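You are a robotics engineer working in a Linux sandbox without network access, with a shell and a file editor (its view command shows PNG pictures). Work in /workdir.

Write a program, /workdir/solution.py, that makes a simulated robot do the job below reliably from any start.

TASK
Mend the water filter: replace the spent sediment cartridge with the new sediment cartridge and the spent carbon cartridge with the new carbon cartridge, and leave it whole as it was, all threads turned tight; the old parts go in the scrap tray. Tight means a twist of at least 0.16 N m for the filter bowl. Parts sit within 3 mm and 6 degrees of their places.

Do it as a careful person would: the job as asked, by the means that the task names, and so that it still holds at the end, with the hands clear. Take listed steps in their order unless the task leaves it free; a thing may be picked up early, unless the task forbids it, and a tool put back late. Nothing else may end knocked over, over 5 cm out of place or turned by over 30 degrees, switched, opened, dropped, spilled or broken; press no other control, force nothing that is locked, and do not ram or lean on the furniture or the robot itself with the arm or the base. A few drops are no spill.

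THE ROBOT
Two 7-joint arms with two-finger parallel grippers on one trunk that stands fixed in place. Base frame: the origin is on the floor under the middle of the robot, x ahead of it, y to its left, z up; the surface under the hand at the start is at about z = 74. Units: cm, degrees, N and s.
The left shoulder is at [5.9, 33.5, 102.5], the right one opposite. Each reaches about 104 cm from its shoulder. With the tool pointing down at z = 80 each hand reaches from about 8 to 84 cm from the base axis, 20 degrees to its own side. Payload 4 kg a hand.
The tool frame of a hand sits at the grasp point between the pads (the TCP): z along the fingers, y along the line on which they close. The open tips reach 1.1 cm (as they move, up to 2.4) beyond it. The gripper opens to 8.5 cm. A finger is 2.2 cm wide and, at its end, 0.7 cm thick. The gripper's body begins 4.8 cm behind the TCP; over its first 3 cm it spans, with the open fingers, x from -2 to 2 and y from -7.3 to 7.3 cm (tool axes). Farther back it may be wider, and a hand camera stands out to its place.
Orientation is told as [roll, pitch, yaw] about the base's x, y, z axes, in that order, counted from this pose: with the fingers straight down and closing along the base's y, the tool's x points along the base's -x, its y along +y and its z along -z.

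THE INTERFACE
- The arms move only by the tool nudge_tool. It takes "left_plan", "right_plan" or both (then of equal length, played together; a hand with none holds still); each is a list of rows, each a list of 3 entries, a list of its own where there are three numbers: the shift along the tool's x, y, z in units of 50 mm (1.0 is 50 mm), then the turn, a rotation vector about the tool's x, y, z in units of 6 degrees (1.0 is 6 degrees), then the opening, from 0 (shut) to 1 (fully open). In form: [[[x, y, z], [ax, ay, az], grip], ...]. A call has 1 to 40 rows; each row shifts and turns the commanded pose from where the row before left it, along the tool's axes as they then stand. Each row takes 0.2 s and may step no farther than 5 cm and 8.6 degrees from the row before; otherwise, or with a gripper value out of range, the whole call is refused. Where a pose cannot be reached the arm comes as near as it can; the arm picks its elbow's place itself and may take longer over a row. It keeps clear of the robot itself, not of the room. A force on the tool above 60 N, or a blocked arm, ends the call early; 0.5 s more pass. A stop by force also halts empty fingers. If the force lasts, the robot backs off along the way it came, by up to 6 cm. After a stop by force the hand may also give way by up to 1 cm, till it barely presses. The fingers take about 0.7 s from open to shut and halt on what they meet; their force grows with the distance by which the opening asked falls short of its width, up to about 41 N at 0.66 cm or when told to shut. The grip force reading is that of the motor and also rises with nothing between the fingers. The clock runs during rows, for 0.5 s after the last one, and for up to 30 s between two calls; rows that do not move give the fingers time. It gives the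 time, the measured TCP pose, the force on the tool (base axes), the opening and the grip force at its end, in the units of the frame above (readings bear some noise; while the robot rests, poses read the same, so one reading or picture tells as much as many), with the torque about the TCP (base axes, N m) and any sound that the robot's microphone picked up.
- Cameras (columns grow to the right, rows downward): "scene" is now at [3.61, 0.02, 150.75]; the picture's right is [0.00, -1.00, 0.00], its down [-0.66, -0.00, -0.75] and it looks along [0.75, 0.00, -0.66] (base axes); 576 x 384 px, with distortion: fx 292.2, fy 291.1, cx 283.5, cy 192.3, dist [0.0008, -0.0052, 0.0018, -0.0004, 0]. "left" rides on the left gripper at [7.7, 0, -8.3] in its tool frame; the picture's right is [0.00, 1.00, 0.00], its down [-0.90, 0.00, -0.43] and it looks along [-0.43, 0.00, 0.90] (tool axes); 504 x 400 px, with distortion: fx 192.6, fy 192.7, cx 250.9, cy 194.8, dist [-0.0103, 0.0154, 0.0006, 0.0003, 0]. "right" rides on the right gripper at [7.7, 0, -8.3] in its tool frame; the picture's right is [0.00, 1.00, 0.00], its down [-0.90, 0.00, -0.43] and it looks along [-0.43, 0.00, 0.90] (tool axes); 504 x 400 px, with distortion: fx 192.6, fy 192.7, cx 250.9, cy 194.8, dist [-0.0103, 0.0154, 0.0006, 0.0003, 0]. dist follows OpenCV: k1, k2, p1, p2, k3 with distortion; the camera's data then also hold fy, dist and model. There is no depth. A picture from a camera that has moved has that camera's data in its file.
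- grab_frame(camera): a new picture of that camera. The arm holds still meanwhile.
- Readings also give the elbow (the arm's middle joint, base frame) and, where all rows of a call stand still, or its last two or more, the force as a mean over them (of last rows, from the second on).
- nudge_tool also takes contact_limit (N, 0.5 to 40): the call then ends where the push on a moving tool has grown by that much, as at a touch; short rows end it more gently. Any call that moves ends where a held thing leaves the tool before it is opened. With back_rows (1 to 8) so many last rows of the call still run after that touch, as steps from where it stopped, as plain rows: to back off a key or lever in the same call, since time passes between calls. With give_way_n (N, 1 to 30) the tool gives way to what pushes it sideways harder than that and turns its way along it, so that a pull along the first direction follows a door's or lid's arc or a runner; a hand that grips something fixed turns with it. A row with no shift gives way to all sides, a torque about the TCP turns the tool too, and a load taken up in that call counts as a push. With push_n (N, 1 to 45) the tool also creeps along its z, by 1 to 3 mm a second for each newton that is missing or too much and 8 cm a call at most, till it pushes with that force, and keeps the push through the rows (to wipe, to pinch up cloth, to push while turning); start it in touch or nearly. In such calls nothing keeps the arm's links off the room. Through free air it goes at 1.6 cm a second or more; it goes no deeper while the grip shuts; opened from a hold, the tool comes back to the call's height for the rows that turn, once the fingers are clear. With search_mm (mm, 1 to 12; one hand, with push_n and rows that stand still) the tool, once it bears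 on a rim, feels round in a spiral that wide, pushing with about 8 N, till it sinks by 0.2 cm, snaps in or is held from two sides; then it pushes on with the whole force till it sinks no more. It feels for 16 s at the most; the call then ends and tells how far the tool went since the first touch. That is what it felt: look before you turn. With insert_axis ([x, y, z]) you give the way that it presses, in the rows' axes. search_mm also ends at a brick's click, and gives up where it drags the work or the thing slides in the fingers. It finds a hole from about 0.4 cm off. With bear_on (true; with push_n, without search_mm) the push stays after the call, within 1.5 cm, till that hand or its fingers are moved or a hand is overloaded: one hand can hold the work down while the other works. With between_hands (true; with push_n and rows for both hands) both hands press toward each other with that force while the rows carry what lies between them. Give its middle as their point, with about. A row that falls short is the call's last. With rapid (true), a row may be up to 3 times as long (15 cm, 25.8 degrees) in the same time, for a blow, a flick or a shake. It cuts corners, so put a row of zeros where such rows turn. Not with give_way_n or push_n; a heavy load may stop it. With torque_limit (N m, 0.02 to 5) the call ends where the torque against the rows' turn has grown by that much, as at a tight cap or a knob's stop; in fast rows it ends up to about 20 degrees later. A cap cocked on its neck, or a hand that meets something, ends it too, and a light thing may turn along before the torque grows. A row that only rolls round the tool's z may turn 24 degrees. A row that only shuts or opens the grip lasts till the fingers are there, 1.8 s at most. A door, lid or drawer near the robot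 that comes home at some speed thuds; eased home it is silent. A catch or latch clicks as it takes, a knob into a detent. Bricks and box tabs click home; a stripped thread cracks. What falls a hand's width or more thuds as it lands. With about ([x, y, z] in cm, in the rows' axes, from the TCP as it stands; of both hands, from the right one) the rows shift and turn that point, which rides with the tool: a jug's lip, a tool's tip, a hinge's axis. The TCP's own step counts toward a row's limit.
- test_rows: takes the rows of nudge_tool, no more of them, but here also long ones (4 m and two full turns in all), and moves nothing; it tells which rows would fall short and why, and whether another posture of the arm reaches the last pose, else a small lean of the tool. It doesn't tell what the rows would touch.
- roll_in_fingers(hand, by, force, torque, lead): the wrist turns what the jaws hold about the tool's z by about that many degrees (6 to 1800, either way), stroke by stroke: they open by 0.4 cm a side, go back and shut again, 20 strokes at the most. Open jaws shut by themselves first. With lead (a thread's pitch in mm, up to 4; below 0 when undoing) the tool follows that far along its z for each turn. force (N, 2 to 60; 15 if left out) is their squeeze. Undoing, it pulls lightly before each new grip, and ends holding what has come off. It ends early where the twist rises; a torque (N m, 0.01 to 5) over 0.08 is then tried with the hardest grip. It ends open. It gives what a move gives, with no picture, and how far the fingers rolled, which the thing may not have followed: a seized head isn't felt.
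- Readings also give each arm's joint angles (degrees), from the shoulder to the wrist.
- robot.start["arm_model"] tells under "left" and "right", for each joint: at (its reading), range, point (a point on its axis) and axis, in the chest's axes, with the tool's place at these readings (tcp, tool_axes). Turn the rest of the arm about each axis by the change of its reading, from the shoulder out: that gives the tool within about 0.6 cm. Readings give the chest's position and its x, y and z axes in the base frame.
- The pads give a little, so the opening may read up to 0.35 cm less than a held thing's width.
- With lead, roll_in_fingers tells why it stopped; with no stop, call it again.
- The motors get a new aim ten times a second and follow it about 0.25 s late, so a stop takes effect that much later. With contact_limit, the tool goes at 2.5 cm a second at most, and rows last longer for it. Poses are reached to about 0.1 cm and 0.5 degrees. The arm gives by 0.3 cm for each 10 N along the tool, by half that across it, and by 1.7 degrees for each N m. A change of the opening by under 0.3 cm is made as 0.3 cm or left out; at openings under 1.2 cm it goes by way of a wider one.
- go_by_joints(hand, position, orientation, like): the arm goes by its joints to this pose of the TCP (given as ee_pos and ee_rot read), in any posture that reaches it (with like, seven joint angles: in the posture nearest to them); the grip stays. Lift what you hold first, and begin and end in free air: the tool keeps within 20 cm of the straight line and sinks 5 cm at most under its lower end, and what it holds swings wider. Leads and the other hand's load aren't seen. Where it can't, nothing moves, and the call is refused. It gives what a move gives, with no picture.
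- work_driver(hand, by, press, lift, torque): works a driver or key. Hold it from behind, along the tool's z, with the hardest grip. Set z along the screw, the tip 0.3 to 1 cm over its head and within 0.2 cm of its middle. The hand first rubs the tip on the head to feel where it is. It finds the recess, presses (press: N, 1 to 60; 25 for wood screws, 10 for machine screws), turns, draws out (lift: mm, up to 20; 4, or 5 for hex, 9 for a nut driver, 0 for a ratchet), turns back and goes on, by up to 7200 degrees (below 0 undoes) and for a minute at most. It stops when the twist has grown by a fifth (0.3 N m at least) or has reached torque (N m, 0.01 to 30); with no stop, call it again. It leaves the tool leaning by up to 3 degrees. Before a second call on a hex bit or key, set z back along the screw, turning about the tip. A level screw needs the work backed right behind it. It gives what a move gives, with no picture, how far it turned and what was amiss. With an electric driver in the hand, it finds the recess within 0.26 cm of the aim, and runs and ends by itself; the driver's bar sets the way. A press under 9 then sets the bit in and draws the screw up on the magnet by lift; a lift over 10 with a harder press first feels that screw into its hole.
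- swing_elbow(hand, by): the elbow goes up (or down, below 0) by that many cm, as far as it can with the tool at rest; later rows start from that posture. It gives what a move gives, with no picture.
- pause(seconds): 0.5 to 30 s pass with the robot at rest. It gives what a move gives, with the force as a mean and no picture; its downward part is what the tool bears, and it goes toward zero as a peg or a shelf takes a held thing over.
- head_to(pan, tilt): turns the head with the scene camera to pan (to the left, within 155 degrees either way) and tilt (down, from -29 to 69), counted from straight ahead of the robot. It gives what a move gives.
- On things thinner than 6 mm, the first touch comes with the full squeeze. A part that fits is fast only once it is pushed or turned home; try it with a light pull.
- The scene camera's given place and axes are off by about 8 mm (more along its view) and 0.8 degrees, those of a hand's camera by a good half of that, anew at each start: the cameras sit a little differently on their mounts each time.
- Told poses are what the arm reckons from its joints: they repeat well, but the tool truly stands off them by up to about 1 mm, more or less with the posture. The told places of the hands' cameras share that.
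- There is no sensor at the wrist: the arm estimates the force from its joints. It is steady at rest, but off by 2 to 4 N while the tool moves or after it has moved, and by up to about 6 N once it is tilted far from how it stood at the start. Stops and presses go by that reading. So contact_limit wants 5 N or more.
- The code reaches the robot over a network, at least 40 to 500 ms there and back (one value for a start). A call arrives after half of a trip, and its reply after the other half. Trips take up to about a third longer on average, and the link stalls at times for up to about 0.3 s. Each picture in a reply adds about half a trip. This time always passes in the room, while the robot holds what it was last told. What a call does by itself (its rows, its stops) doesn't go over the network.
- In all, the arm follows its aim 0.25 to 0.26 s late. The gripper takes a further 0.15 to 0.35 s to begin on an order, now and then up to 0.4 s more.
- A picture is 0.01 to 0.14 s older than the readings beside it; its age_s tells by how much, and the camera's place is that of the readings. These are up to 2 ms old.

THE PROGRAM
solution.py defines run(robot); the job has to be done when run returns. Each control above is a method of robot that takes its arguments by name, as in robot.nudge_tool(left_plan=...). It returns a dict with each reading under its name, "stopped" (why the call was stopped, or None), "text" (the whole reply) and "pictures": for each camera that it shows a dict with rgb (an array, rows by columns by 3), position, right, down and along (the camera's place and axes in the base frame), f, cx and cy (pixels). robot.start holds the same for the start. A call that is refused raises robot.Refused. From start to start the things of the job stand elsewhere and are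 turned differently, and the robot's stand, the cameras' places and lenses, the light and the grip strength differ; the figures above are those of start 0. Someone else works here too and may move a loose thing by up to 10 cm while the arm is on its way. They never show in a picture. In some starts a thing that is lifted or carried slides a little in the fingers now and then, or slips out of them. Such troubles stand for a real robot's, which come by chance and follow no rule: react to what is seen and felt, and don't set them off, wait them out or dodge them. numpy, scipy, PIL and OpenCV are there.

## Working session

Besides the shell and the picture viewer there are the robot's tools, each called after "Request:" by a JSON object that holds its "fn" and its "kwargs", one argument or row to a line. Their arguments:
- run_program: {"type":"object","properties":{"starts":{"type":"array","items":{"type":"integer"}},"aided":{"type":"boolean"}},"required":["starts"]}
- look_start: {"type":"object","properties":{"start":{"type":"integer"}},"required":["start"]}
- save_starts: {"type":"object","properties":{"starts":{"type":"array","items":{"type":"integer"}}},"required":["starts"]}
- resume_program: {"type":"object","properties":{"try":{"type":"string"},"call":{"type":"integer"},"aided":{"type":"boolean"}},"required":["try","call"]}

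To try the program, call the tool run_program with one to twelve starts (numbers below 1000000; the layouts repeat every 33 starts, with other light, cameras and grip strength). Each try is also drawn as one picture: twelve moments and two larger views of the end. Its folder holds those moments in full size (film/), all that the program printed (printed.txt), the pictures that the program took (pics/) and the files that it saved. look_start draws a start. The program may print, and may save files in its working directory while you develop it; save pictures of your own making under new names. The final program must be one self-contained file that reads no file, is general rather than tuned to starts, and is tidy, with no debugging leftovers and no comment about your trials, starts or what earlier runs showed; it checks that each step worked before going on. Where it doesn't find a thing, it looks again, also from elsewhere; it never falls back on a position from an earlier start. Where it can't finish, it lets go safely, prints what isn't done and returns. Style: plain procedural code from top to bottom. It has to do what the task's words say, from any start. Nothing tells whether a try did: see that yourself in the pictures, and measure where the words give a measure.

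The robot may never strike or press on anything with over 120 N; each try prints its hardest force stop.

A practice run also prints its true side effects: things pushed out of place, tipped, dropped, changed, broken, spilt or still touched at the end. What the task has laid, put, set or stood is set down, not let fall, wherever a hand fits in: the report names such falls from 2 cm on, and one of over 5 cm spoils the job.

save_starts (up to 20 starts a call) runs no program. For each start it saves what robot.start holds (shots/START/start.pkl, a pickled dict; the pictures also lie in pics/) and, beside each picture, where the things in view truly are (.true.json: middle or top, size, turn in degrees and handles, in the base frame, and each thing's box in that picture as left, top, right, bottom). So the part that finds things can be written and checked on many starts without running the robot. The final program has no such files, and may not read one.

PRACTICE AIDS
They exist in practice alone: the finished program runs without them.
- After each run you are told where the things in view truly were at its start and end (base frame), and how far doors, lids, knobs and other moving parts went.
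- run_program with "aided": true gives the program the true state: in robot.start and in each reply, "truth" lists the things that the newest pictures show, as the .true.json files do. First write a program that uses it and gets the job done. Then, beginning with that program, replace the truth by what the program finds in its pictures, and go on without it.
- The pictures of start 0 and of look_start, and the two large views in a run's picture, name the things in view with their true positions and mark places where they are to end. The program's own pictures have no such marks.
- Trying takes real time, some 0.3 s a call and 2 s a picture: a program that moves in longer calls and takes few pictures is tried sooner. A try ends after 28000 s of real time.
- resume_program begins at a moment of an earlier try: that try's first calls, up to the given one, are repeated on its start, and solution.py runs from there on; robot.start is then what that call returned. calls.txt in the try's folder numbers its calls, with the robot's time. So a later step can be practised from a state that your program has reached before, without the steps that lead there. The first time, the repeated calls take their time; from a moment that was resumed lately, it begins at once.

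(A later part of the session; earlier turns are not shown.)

```bash
cd /workdir/dev && cat p_0head.py p_1see.py
```

```text
"""Replace both cartridges of a two-stage water filter.

For each socket: unscrew the bowl and stand it on the table, lay the spent cartridge in the scrap
tray, seat the new one, and screw the bowl on again until it is felt to be tight.
Things are found by colour and measured by fitting the outlines of simple solids to the pictures.
Units: cm, degrees, N. The z of a bowl or a cartridge is its long axis, from foot to top.
"""
import cv2
import numpy as np
from scipy.spatial.transform import Rotation

TABLE = 74.0
SEATED = 8.9                   # heights over the table: the middle of a cartridge in its socket,
BOWL_HOME = 4.6                # the rim of a tight bowl,
BOWL_LOOSE = 5.5               # and the rim of one that only rests on the thread
HEADROOM = 89.0                # above this height a hand is clear of all but the leaflet
SOCKETS = {'sediment': -5.5, 'carbon': 5.5}
PITCH = 0.3
THREAD = 1090.0                # degrees from loose to tight
TIGHT = 0.3                    # N m, with a margin over what is asked
FULL_OPENING = 8.5
MAX_CROSSING = 26.0            # how far a hand may reach over to the other one's side
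MAX_SPAN = 72.4                # from shoulder to wrist, short of a straight elbow
SURE = 0.55                    # the least figure for which a fitted thing counts as seen
UP = np.array([0.0, 0.0, 1.0])
DOWN = np.diag([-1.0, 1.0, -1.0])
HANDS = {'left': 1, 'right': -1}

# Solids: (shape, centre, half sizes, colour). Those without a colour count only as obstacles.
MANIFOLD = [('box', (0, 0, 1.0), (11.47, 4.78, 0), 'steel'),
            ('box', (0, 0, 2.54), (9.18, 2.98, 1.5), 'dark'),
            ('box', (0, 0, 2.4), (11.2, 0.9, 0.9), None),
            ('tube', (-5.5, 0, 5.0), (2.2, 2.2, 1.2), None),
            ('tube', (5.5, 0, 5.0), (2.2, 2.2, 1.2), None)]
BOWL = [('tube', (0, 0, 0.9), (2.87, 2.87, 0.9), 'blue'),
        ('tube', (0, 0, 5.0), (2.15, 2.15, 4.25), 'glass')]
TRAY = ([('box', (0, 0, 1.75), (8.5, 7.0, 1.75), 'red'), ('box', (0, 0, 0.2), (8.0, 6.5, 0.2), None)]
        + [('box', (8.0 * side, 0, 1.7), (0.3, 6.8, 1.6), None) for side in (-1, 1)]
        + [('box', (0, 6.5 * side, 1.7), (8.3, 0.3, 1.6), None) for side in (-1, 1)])
LEAFLET = [('box', (0, 0, 0), (21.0, 15.0, 0), 'paper'), ('box', (0, -2, -4.3), (21.0, 12.0, 4.0), None)]
FURNITURE = {'leaflet': LEAFLET, 'manifold': MANIFOLD, 'tray': TRAY}
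CARTRIDGES = {'new sediment': 'white', 'new carbon': 'black', 'spent sediment': 'brown', 'spent carbon': 'grey'}
ROUNDING = {'dark': 0.4, 'blue': 0.22, **dict.fromkeys(CARTRIDGES.values(), 0.1)}      # radii of the solids' edges

things = {}                    # name -> dict(solids, centre, axes, holder, ...)
mounts = {camera: np.zeros(6) for camera in ('left', 'right', 'scene')}      # corrections to the cameras' places
wood_tint = {}
arms = {}
state = {}


class Mishap(Exception):
    """A step did not go as planned."""


# ---------------------------------------------------------------- geometry

def unit(v):
    return v / np.linalg.norm(v, axis=-1, keepdims=True)


def turn_about(axis, degrees):
    return Rotation.from_rotvec(np.multiply.outer(np.radians(degrees), axis)).as_matrix()


def level(heading):
    """The horizontal unit vector with this heading."""
    return turn_about(UP, heading)[..., 0]


def heading_of(v):
    return np.degrees(np.arctan2(v[..., 1], v[..., 0]))


def wrapped(degrees):
    return (degrees + 180) % 360 - 180


def axes_around(z):
    """Right-handed axes with this z; their x is level."""
    x = unit(np.cross(UP if abs(z[2]) < 0.999 else [0, 1, 0], z))
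    return np.column_stack([x, np.cross(z, x), z])


def ramp(x, low, high):
    return np.clip((x - low) / (high - low), 0, 1)


def solids_of(name):
    if name in CARTRIDGES:
        return [('tube', (0, 0, 0), (1.55, 1.55, 4.53), CARTRIDGES[name])]
    return FURNITURE.get(name, BOWL)


def new_thing(solids, centre, axes):
    return dict(solids=solids, centre=np.array(centre, float), axes=np.array(axes, float), holder=None, rough=True)


def distance_to_solid(thing, solid, points):
    shape, centre, half, _ = solid
    local = (points - thing['centre']) @ thing['axes'] - centre
    if shape == 'box':
        gap = np.abs(local) - half
    else:
        gap = np.stack([np.hypot(local[..., 0], local[..., 1]) - half[0], np.abs(local[..., 2]) - half[2]], -1)
    return np.linalg.norm(np.maximum(gap, 0), axis=-1) + np.minimum(gap.max(-1), 0)


def distance_to_things(others, points):
    """The distance from each point to the nearest of these things; the tray's red hull is hollow."""
    nearest = np.full(points.shape[:-1], 99.0)
    for thing in others:
        for solid in thing['solids']:
            if solid[3] != 'red':
                nearest = np.minimum(nearest, distance_to_solid(thing, solid, points))
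    return nearest


def tip_reach(opening):
    """How far the finger tips stand beyond the TCP."""
    return 2.4 - 1.3 * (max(opening - 0.8, 0) / 7.7) ** 2


def gripper_balls(opening):
    """Rows of x, y, z, radius in the tool frame that fill out the fingers, hand, camera and wrist."""
    tip, pad = tip_reach(opening), opening / 2
    balls = []
    for side in (-1, 1):
        balls += [(x, side * (pad + 0.35), tip - 0.25, 0.35) for x in (-0.85, 0, 0.85)]
        balls += [(x, side * (pad + r), tip - back, r) for x in (-0.6, 0.6) for back, r in ((1.1, 0.5), (2.0, 0.6), (3.0, 0.7))]
        balls += [(x, side * (pad + out), tip - back, r) for x in (-0.7, 0.7) for out, back, r in ((1.4, 4.3, 1.2), (2.2, 5.8, 1.3))]
        balls += [(x, side * (pad / 2 + 1.2), -4.9, 1.0) for x in (-1.0, 1.0)]
        balls += [(0, side * (pad / 2 + 3.4), -7.0, 2.0), (0, side * 1.6, -7.2, 2.4)]
    balls += [(0, 0, z, 4.0) for z in (-10, -13)] + [(0, 0, z, 4.8) for z in (-17, -22, -27, -32)]
    balls += [(7.7, 0, -9.3, 2.4), (5.0, 0, -11.5, 2.0)] + [(5.8, y, -16.5, 2.6) for y in (-2.6, 0, 2.6)]
    return np.array(balls)


def load_balls(solids, centre, axes):
    """Balls along the walls of a bowl or cartridge in this pose."""
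    points = [np.add(middle, (half[0] - 0.4) * level(angle) + z * (half[2] - 0.4) * UP)
              for _, middle, half, _ in solids for angle in range(0, 360, 60) for z in (-1, 0, 1)]
    return np.column_stack([points @ axes.T + centre, np.full(len(points), 0.5)])



# ---------------------------------------------------------------- pictures

def project(view, points, mount=None):
    """Pixels of base-frame points; those behind the camera come out far off the picture."""
    mount = mounts[view['camera']] if mount is None else mount
    seen = (points - view['eye']) @ (Rotation.from_rotvec(mount[:3]).as_matrix() @ view['axes']).T + mount[3:]
    x, y = np.moveaxis(np.clip(seen[..., :2] / np.maximum(seen[..., 2:], 1e-3), -3, 3), -1, 0)
    k1, k2, p1, p2, k3 = view['dist']
    r2 = np.minimum(x * x + y * y, 3.5)
    radial = 1 + r2 * (k1 + r2 * (k2 + r2 * k3))
    return np.stack([x * radial + 2 * p1 * x * y + p2 * (r2 + 2 * x * x),
                     y * radial + p1 * (r2 + 2 * y * y) + 2 * p2 * x * y], -1) * view['focal'] + view['middle']


def sample(image, pixels, outside=0.0):
    """Interpolated values of an image at an array of pixels."""
    flat = pixels.reshape(-1, 2).astype(np.float32)
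    grid = np.resize(flat, (len(flat) // 1024 + 1, 1024, 2))
    values = cv2.remap(image, grid, None, cv2.INTER_LINEAR, borderMode=cv2.BORDER_CONSTANT, borderValue=(outside,) * 3)
    return values.reshape(-1, *image.shape[2:])[:len(flat)].reshape(pixels.shape[:-1] + image.shape[2:])


def open_part(view, balls):
    """A mask of the pixels that these balls (base frame) leave free."""
    height, width = view['rgb'].shape[:2]
    pixels = np.stack(np.meshgrid(np.arange(2, width, 4), np.arange(2, height, 4)), -1)
    rays = unit(np.dstack([(pixels - view['middle']) / view['focal'], np.ones(pixels.shape[:2])])) @ view['axes']
    towards = balls[:, :3] - view['eye']
    span = np.linalg.norm(towards, axis=1)
    far = span > balls[:, 3] + 1
    covered = rays @ unit(towards[far]).T > np.sqrt(1 - ((balls[far, 3] + 0.3) / span[far]) ** 2)
    mask = cv2.resize((~covered.any(-1)).astype(np.float32), (width, height))
    return cv2.erode(mask, np.ones((5, 5), np.uint8), borderValue=0)


def develop(picture, camera, balls):
    """A picture with its camera's data and a map of likeness for each colour, judged against the table's wood."""
    axes = Rotation.from_matrix(np.array([picture['right'], picture['down'], picture['along']], float)).as_matrix()
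    rgb = cv2.GaussianBlur(picture['rgb'].astype(np.float32), (0, 0), 0.7)
    view = dict(camera=camera, rgb=rgb, axes=axes, eye=np.array(picture['position'], float),
                focal=np.array([picture['f'], picture.get('fy', picture['f'])]),
                middle=np.array([picture['cx'], picture['cy']]), dist=picture.get('dist', np.zeros(5)))
    view['free'] = open_part(view, balls)
    log = np.log(rgb + 4)
    red, cool, light = log[..., 0] - log[..., 1], log[..., 2] - log[..., 0], log[..., 1]
    table = project(view, np.stack(np.meshgrid(np.arange(46, 80, 0.7), np.arange(-45, 45, 0.7), TABLE), -1).reshape(-1, 3))
    table = table[sample(view['free'], table) > 0.9]
    if len(table) < 300:
        table = np.argwhere(view['free'] > 0.9)[::50, ::-1]
    tones = sample(np.dstack([red, cool, light]), table)
    if camera not in wood_tint:
        warm = tones[(tones[:, 1] < np.percentile(tones[:, 1], 70)) & (tones[:, 0] < np.median(tones[:, 0]) + 0.2)]
        wood_tint[camera] = np.median(warm[:, :2], axis=0)
    wooden = np.abs(tones[:, :2] - wood_tint[camera]).sum(1) < 0.2
    red, cool = red - wood_tint[camera][0], cool - wood_tint[camera][1]
    light = light - np.median(tones[wooden if wooden.sum() > 50 else slice(None), 2])
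    neutral = ramp(cool, 0.15, 0.3) * ramp(cool, 0.95, 0.75)
    view['cool'] = cool
    view['maps'] = dict(wood=ramp(np.abs(cool), 0.3, 0.17) * ramp(light, -0.7, -0.4),
                        steel=neutral * ramp(light, -0.55, -0.25), paper=neutral * ramp(light, -0.3, 0.0),
                        white=neutral * ramp(light, -0.35, 0.05), dark=neutral * ramp(light, 0.0, -0.3),
                        black=neutral * ramp(light, -0.2, -0.45), grey=neutral * ramp(light, 0.25, 0.0) * ramp(light, -1.3, -0.9),
                        brown=ramp(red - cool / 2, 0.13, 0.22) * ramp(red, 0.5, 0.38),
                        glass=ramp(cool, 0.08, 0.2) * ramp(cool, 0.95, 0.75) * ramp(light, -0.9, -0.6),
                        blue=ramp(cool, 0.7, 0.95), red=ramp(red, 0.35, 0.55))
    return view


def outline(solid, eye):
    """Points and tangents along a solid's silhouette, with the eye given in the thing's own frame."""
    shape, centre, half, colour = solid
    rounding = ROUNDING.get(colour, 0)
    half, eye = np.array(half, float) - rounding, eye - centre
    points, tangents = [], []
    if shape == 'box':
        for along in range(3):
            a, b = (along + 1) % 3, (along + 2) % 3
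            steps = np.linspace(-1, 1, min(int(half[along] * 2.4), 28) + 2)[1:-1] * max(half[along] - 0.3, 0)
            for sa, sb in ((1, 1), (1, -1), (-1, 1), (-1, -1)):
                if (sa * eye[a] > half[a]) != (sb * eye[b] > half[b]):
                    edge = np.zeros((len(steps), 3))
                    edge[:, along], edge[:, a], edge[:, b] = steps, sa * half[a], sb * half[b]
                    points += list(edge)
                    tangents += [np.eye(3)[along]] * len(steps)
    else:
        radius, length = half[0], half[2]
        facing = np.arctan2(eye[1], eye[0])
        spread = np.arccos(min(1, radius / (np.hypot(eye[0], eye[1]) + 1e-9)))
        for end in (-1, 1):
            for angle in np.linspace(-np.pi, np.pi, int(radius * 16), endpoint=False):
                if (abs(angle) < spread) != (end * eye[2] > length):
                    c, s = np.cos(facing + angle), np.sin(facing + angle)
                    points.append((radius * c, radius * s, end * length))
                    tangents.append((-s, c, 0))
            for z in np.linspace(-1, 1, int(length * 4) + 2)[1:-1] * length if spread > 0.5 else []:
                points.append((radius * np.cos(facing + end * spread), radius * np.sin(facing + end * spread), z))
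                tangents.append(UP)
    points, tangents = np.array(points), np.array(tangents, float)
    outward = unit(np.cross(tangents, eye - points))
    return centre + points + rounding * outward * np.sign((outward * points).sum(1))[:, None], tangents


def in_sight(view, points, own, blockers):
    """Which points of a solid are in the picture with neither the robot nor another solid of these things before them."""
    steps = np.minimum(np.arange(0.4, 24, 0.6), np.linalg.norm(view['eye'] - points, axis=1)[:, None])
    path = points[:, None] + unit(view['eye'] - points)[:, None] * steps[..., None]
    clear = sample(view['free'], project(view, points)) > 0.9
    for thing in blockers:
        for solid in thing['solids']:
            if solid[3] != 'red' and not (thing is blockers[0] and solid is own):
                clear &= distance_to_solid(thing, solid, path).min(1) > 0.1
    return clear


def match_edges(view, thing, others, reach):
    """Outline points of a thing (own frame), their normals in the picture, the edges found near them, and weights."""
    found = []
    offsets = np.arange(-reach - 3, reach + 3.01, 0.5)
    for solid in thing['solids']:
        if solid[3] is None:
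            continue
        local, tangents = outline(solid, (view['eye'] - thing['centre']) @ thing['axes'])
        points = local @ thing['axes'].T + thing['centre']
        clear = in_sight(view, points, solid, [thing] + others)
        if not clear.any():
            continue
        local, tangents, points = local[clear], tangents[clear], points[clear]
        pixels = project(view, points)
        along = unit(project(view, points + 0.01 * tangents @ thing['axes'].T) - pixels + 1e-9)
        normals = along[:, ::-1] * [1, -1]
        inside = project(view, thing['axes'] @ solid[1] + thing['centre'])
        normals *= np.where(((pixels - inside) * normals).sum(1) < 0, -1, 1)[:, None]
        lines = pixels[:, None] + normals[:, None] * offsets[:, None]
        colours = sum(sample(view['rgb'], lines + k * along[:, None]) for k in (-1, 0, 1)) / 3
        like = sample(view['maps'][solid[3]], lines)
        slope = np.linalg.norm(colours[:, 2:] - colours[:, :-2], axis=-1)
        before, middle, after = slope[:, 4:-6], slope[:, 5:-5], slope[:, 6:-4]
        inner, outer = (like[:, :-12] + like[:, 2:-10]) / 2, (like[:, 12:] + like[:, 10:-2]) / 2
        merit = ramp(middle, 2, 14) * (0.1 + 0.9 * inner) * (1 - 0.6 * outer) * (middle >= before) * (middle > after)
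        merit *= sample(view['free'], lines[:, 6:-6]) > 0.9
        best = (merit * np.exp(-0.5 * (offsets[6:-6] / reach) ** 2) * middle ** 0.3).argmax(1)
        rows = np.arange(len(best))
        a, b, c = before[rows, best], middle[rows, best], after[rows, best]
        shift = offsets[6:-6][best] + np.clip(0.25 * (a - c) / np.minimum(a - 2 * b + c, -1e-6), -0.25, 0.25)
        found.append((local, normals, pixels + normals * shift[:, None], merit[rows, best]))
    return [np.concatenate(column) for column in zip(*found)] if found else None


def shifted(thing, step):
    """The thing moved by step: a rotation vector about its centre, then a shift."""
    return dict(thing, centre=thing['centre'] + step[3:], axes=Rotation.from_rotvec(step[:3]).as_matrix() @ thing['axes'])


def fit(views, thing, freedom, others=(), reaches=(10, 6, 4, 2.5, 2.5), calibrate=None):
    """Move a thing until its outline lies on the edges in the views.

    freedom has a row for each way in which it may move, of the size that is to be expected.
    With calibrate, that camera's mount is fitted too. Returns the thing, the share of its visible
    outline that lies on fitting edges, and the number of outline points in sight.
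    """
    count = len(freedom)
    mount_size = np.repeat([0.006, 0.3], 3)
    x = np.r_[np.zeros(count), mounts[calibrate] / mount_size] if calibrate else np.zeros(count)
    matches = []

    def errors(x):
        moved = shifted(thing, x[:count] @ freedom)
        return np.concatenate([((project(view, local @ moved['axes'].T + moved['centre'],
                                         x[count:] * mount_size if view['camera'] == calibrate else None) - edges) * normals).sum(1)
                               for view, (local, normals, edges, _) in matches])

    for reach in reaches:
        matches = [(view, match_edges(view, shifted(thing, x[:count] @ freedom), list(others), reach)) for view in views]
        matches = [m for m in matches if m[1]]
        if not matches:
            return thing, 0.0, 0
        merit = np.concatenate([m[1][3] for m in matches])
        slopes = np.column_stack([errors(x + 1e-4 * e) for e in np.eye(len(x))])
        slopes = (slopes - errors(x)[:, None]) / 1e-4
        for width in (0.8, 0.5, 0.3, 0.25):
            error = errors(x)
            weight = merit / (1 + (error / (width * reach)) ** 2) ** 2
            x = x - np.linalg.solve(slopes.T @ (slopes * weight[:, None]) + np.eye(len(x)), slopes.T @ (weight * error) + x)
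        if calibrate:
            mounts[calibrate] = x[count:] * mount_size
    return shifted(thing, x[:count] @ freedom), np.mean((np.abs(errors(x)) < 1.3) & (merit > 0.15)), len(merit)



# ---------------------------------------------------------------- finding things

def stances(name):
    """The ways in which a thing may rest on the table: (axes, height of its centre)."""
    if name in FURNITURE:
        return [(turn_about(UP, turn) @ things[name]['axes'], things[name]['centre'][2]) for turn in range(-90, 90, 6)]
    if name in CARTRIDGES:
        return [(np.eye(3), TABLE + 4.8)] + [(axes_around(level(h)), TABLE + 1.7) for h in range(0, 180, 12)]
    return [(np.eye(3), TABLE)] + [(axes_around(unit(level(h) - 0.08 * UP)), TABLE + 2.9) for h in range(0, 360, 15)]


def marks(thing):
    """Each coloured solid with points within it and points just around it."""
    spread = np.random.default_rng(0).uniform(-1, 1, (600, 3))
    for solid in thing['solids']:
        _, centre, half, colour = solid
        if colour:
            rest = [dict(thing, solids=[s for s in thing['solids'] if s is not solid and s[3]])]
            within, around = ((centre + spread * size) @ thing['axes'].T + thing['centre']
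                              for size in (np.multiply(half, 0.95), half + 2.5 * np.sign(half)))
            within = within[(distance_to_solid(thing, solid, within) < 1e-6) & (distance_to_things(rest, within + UP) > 0)]
            around = around[(distance_to_solid(thing, solid, np.array([around, around - 1.5 * UP])).min(0) > 1.0)
                            & (around[:, 2] > TABLE) & (distance_to_things(rest, around) > 0)]
            count = 24 if max(half) < 8 else 60
            yield solid, within[:count], around[:count]


def unexplained(view, others):
    """A mask of the pixels that show neither the robot nor one of these things, the tray aside."""
    mask = view['free'].copy()
    corners = np.array(np.meshgrid([-1, 1], [-1, 1], [-1, 1])).reshape(3, -1).T
    rims = np.array([level(a) + z * UP for a in range(0, 360, 30) for z in (-1, 1)])
    for thing in others:
        for shape, centre, half, colour in thing['solids']:
            points = (centre + (corners if shape == 'box' else rims) * half) @ thing['axes'].T + thing['centre']
            if colour not in (None, 'red') and ((points - view['eye']) @ view['axes'][2]).min() > 1:
                cv2.fillConvexPoly(mask, cv2.convexHull(project(view, points).astype(np.int32)), 0)
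    return mask


def likely_poses(views, solids, rests, others, count):
    """The poses on the table that best suit the colours in the views, with their scores."""
    cell = 0.7
    grid = np.stack(np.meshgrid(np.arange(22, 118, cell), np.arange(-75, 75, cell), 0, indexing='ij'), -1)[:, :, 0]
    masks = [unexplained(view, others) for view in views]
    layers = {}

    def likeness(colour, points):
        total = 0
        for x, y, z in points:
            if (colour, round(z)) not in layers:
                seen = sum(sample(np.dstack([view['maps'][colour] * mask, mask]), project(view, grid + round(z) * UP))
                           for view, mask in zip(views, masks))
                layers[colour, round(z)] = seen[..., 0] / np.maximum(seen[..., 1], 1)
            total = total + np.roll(layers[colour, round(z)], (-round(x / cell), -round(y / cell)), (0, 1))
        return total / max(len(points), 1)

    scores = np.array([np.mean([likeness(colour, within) * (0.6 + 0.4 * likeness('wood', around)) - 0.7 * likeness(colour, around)
                                for (*_, colour), within, around in marks(new_thing(solids, height * UP, axes))], axis=0)
                       for axes, height in rests])
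    scores *= (grid[..., 0] > 35) & (np.abs(grid[..., 1]) < 55) & (np.hypot(grid[..., 0], grid[..., 1]) < 104)
    poses = []
    while len(poses) < count and scores.max() > 0.08:
        k, i, j = np.unravel_index(scores.argmax(), scores.shape)
        poses.append((new_thing(solids, grid[i, j] + rests[k][1] * UP, rests[k][0]), scores.max()))
        alike = [np.abs(axes.T @ rests[k][0]).diagonal().min() > 0.75 for axes, _ in rests]
        scores[alike, max(i - 5, 0):i + 6, max(j - 5, 0):j + 6] = 0
    return poses


def filled(views, thing, others):
    """How well the part of a thing that is in sight has its colours."""
    shares = []
    for solid, within, _ in marks(thing):
        seen = np.concatenate([sample(view['maps'][solid[3]], project(view, within))[in_sight(view, within, solid, [thing] + others)]
                               for view in views])
        shares += [seen.mean()] if len(seen) > 2 else []
    return np.mean(shares) if shares else 0.0


def leeway(turn, shift, tilt=0.0, rise=0.0):
    """Freedom for fit: degrees about the vertical, cm along the table, degrees of tilt and cm of height."""
    sizes = np.r_[np.radians([tilt, tilt, turn]), shift, shift, rise]
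    return np.diag(sizes)[sizes > 0]


def model_of(name):
    """A thing as it is to be fitted: the manifold includes what is in its sockets."""
    parts = [(shape, centre + part['local'][0], half, colour if colour == 'blue' else None)
             for part in things.values() if part['holder'] == name for shape, centre, half, colour in part['solids']]
    return dict(things[name], solids=things[name]['solids'] + parts)


def all_but(name):
    return [thing for other, thing in things.items() if name not in (other, thing['holder'])]


def measure(views, name, guess, freedom, **options):
    """The guess fitted to the views, and a figure from 0 to 1 for how surely the thing is there."""
    options.setdefault('reaches', (4, 3, 2.5) if views[0]['camera'] == 'scene' else (12, 8, 6, 4, 2.5, 2.5))
    others = [thing for thing in all_but(name) if np.linalg.norm(thing['centre'] - guess['centre']) < 45]
    found, share, count = fit(views, guess, freedom, others, **options)
    return dict(found, points_seen=count), share * ramp(count, 5, 25) * ramp(filled(views, found, others), 0.1, 0.6)


def search(views, name):
    """The likeliest pose of a thing anywhere on the table, and how sure it is."""
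    freedom = leeway(15, 2) if name in FURNITURE else leeway(15, 2, 15, 1.5) if len(views) > 1 else leeway(15, 2, 0, 0.5)
    found = [measure(views, name, guess, freedom) + (score,)
             for guess, score in likely_poses(views, model_of(name)['solids'], stances(name), all_but(name), 5)]
    return max(found, key=lambda entry: entry[1] * entry[2] ** 0.5, default=(None, 0.0))[:2]


def free_room(view):
    """Points on the table, and how far each is from anything that is not plain wood."""
    cell = 0.5
    grid = np.stack(np.meshgrid(np.arange(28, 90, cell), np.arange(-55, 55, cell), TABLE, indexing='ij'), -1)[:, :, 0]
    pixels = project(view, grid)
    tone = np.log(sample(view['rgb'], pixels) + 4)
    contrast = np.abs(tone - cv2.GaussianBlur(tone, (0, 0), 2)).max(-1)
    plain = (sample((view['maps']['wood'] + view['maps']['white']) * view['free'], pixels) > 0.4) & (contrast < 0.07)
    plain = cv2.medianBlur(np.pad(plain[2:-2, 2:-2], 2).astype(np.uint8), 3) * (contrast < 0.12).astype(np.uint8)
    room = cv2.distanceTransform(plain, cv2.DIST_L2, 5) * cell
    patches = cv2.connectedComponents((room > 1).astype(np.uint8))[1]
    beside_manifold = np.linalg.norm(grid - things['manifold']['centre'], axis=-1) < 13
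    room *= np.isin(patches, patches[beside_manifold & (room > 1)])
    return grid[::4, ::4].reshape(-1, 3), room[::4, ::4].ravel()
```

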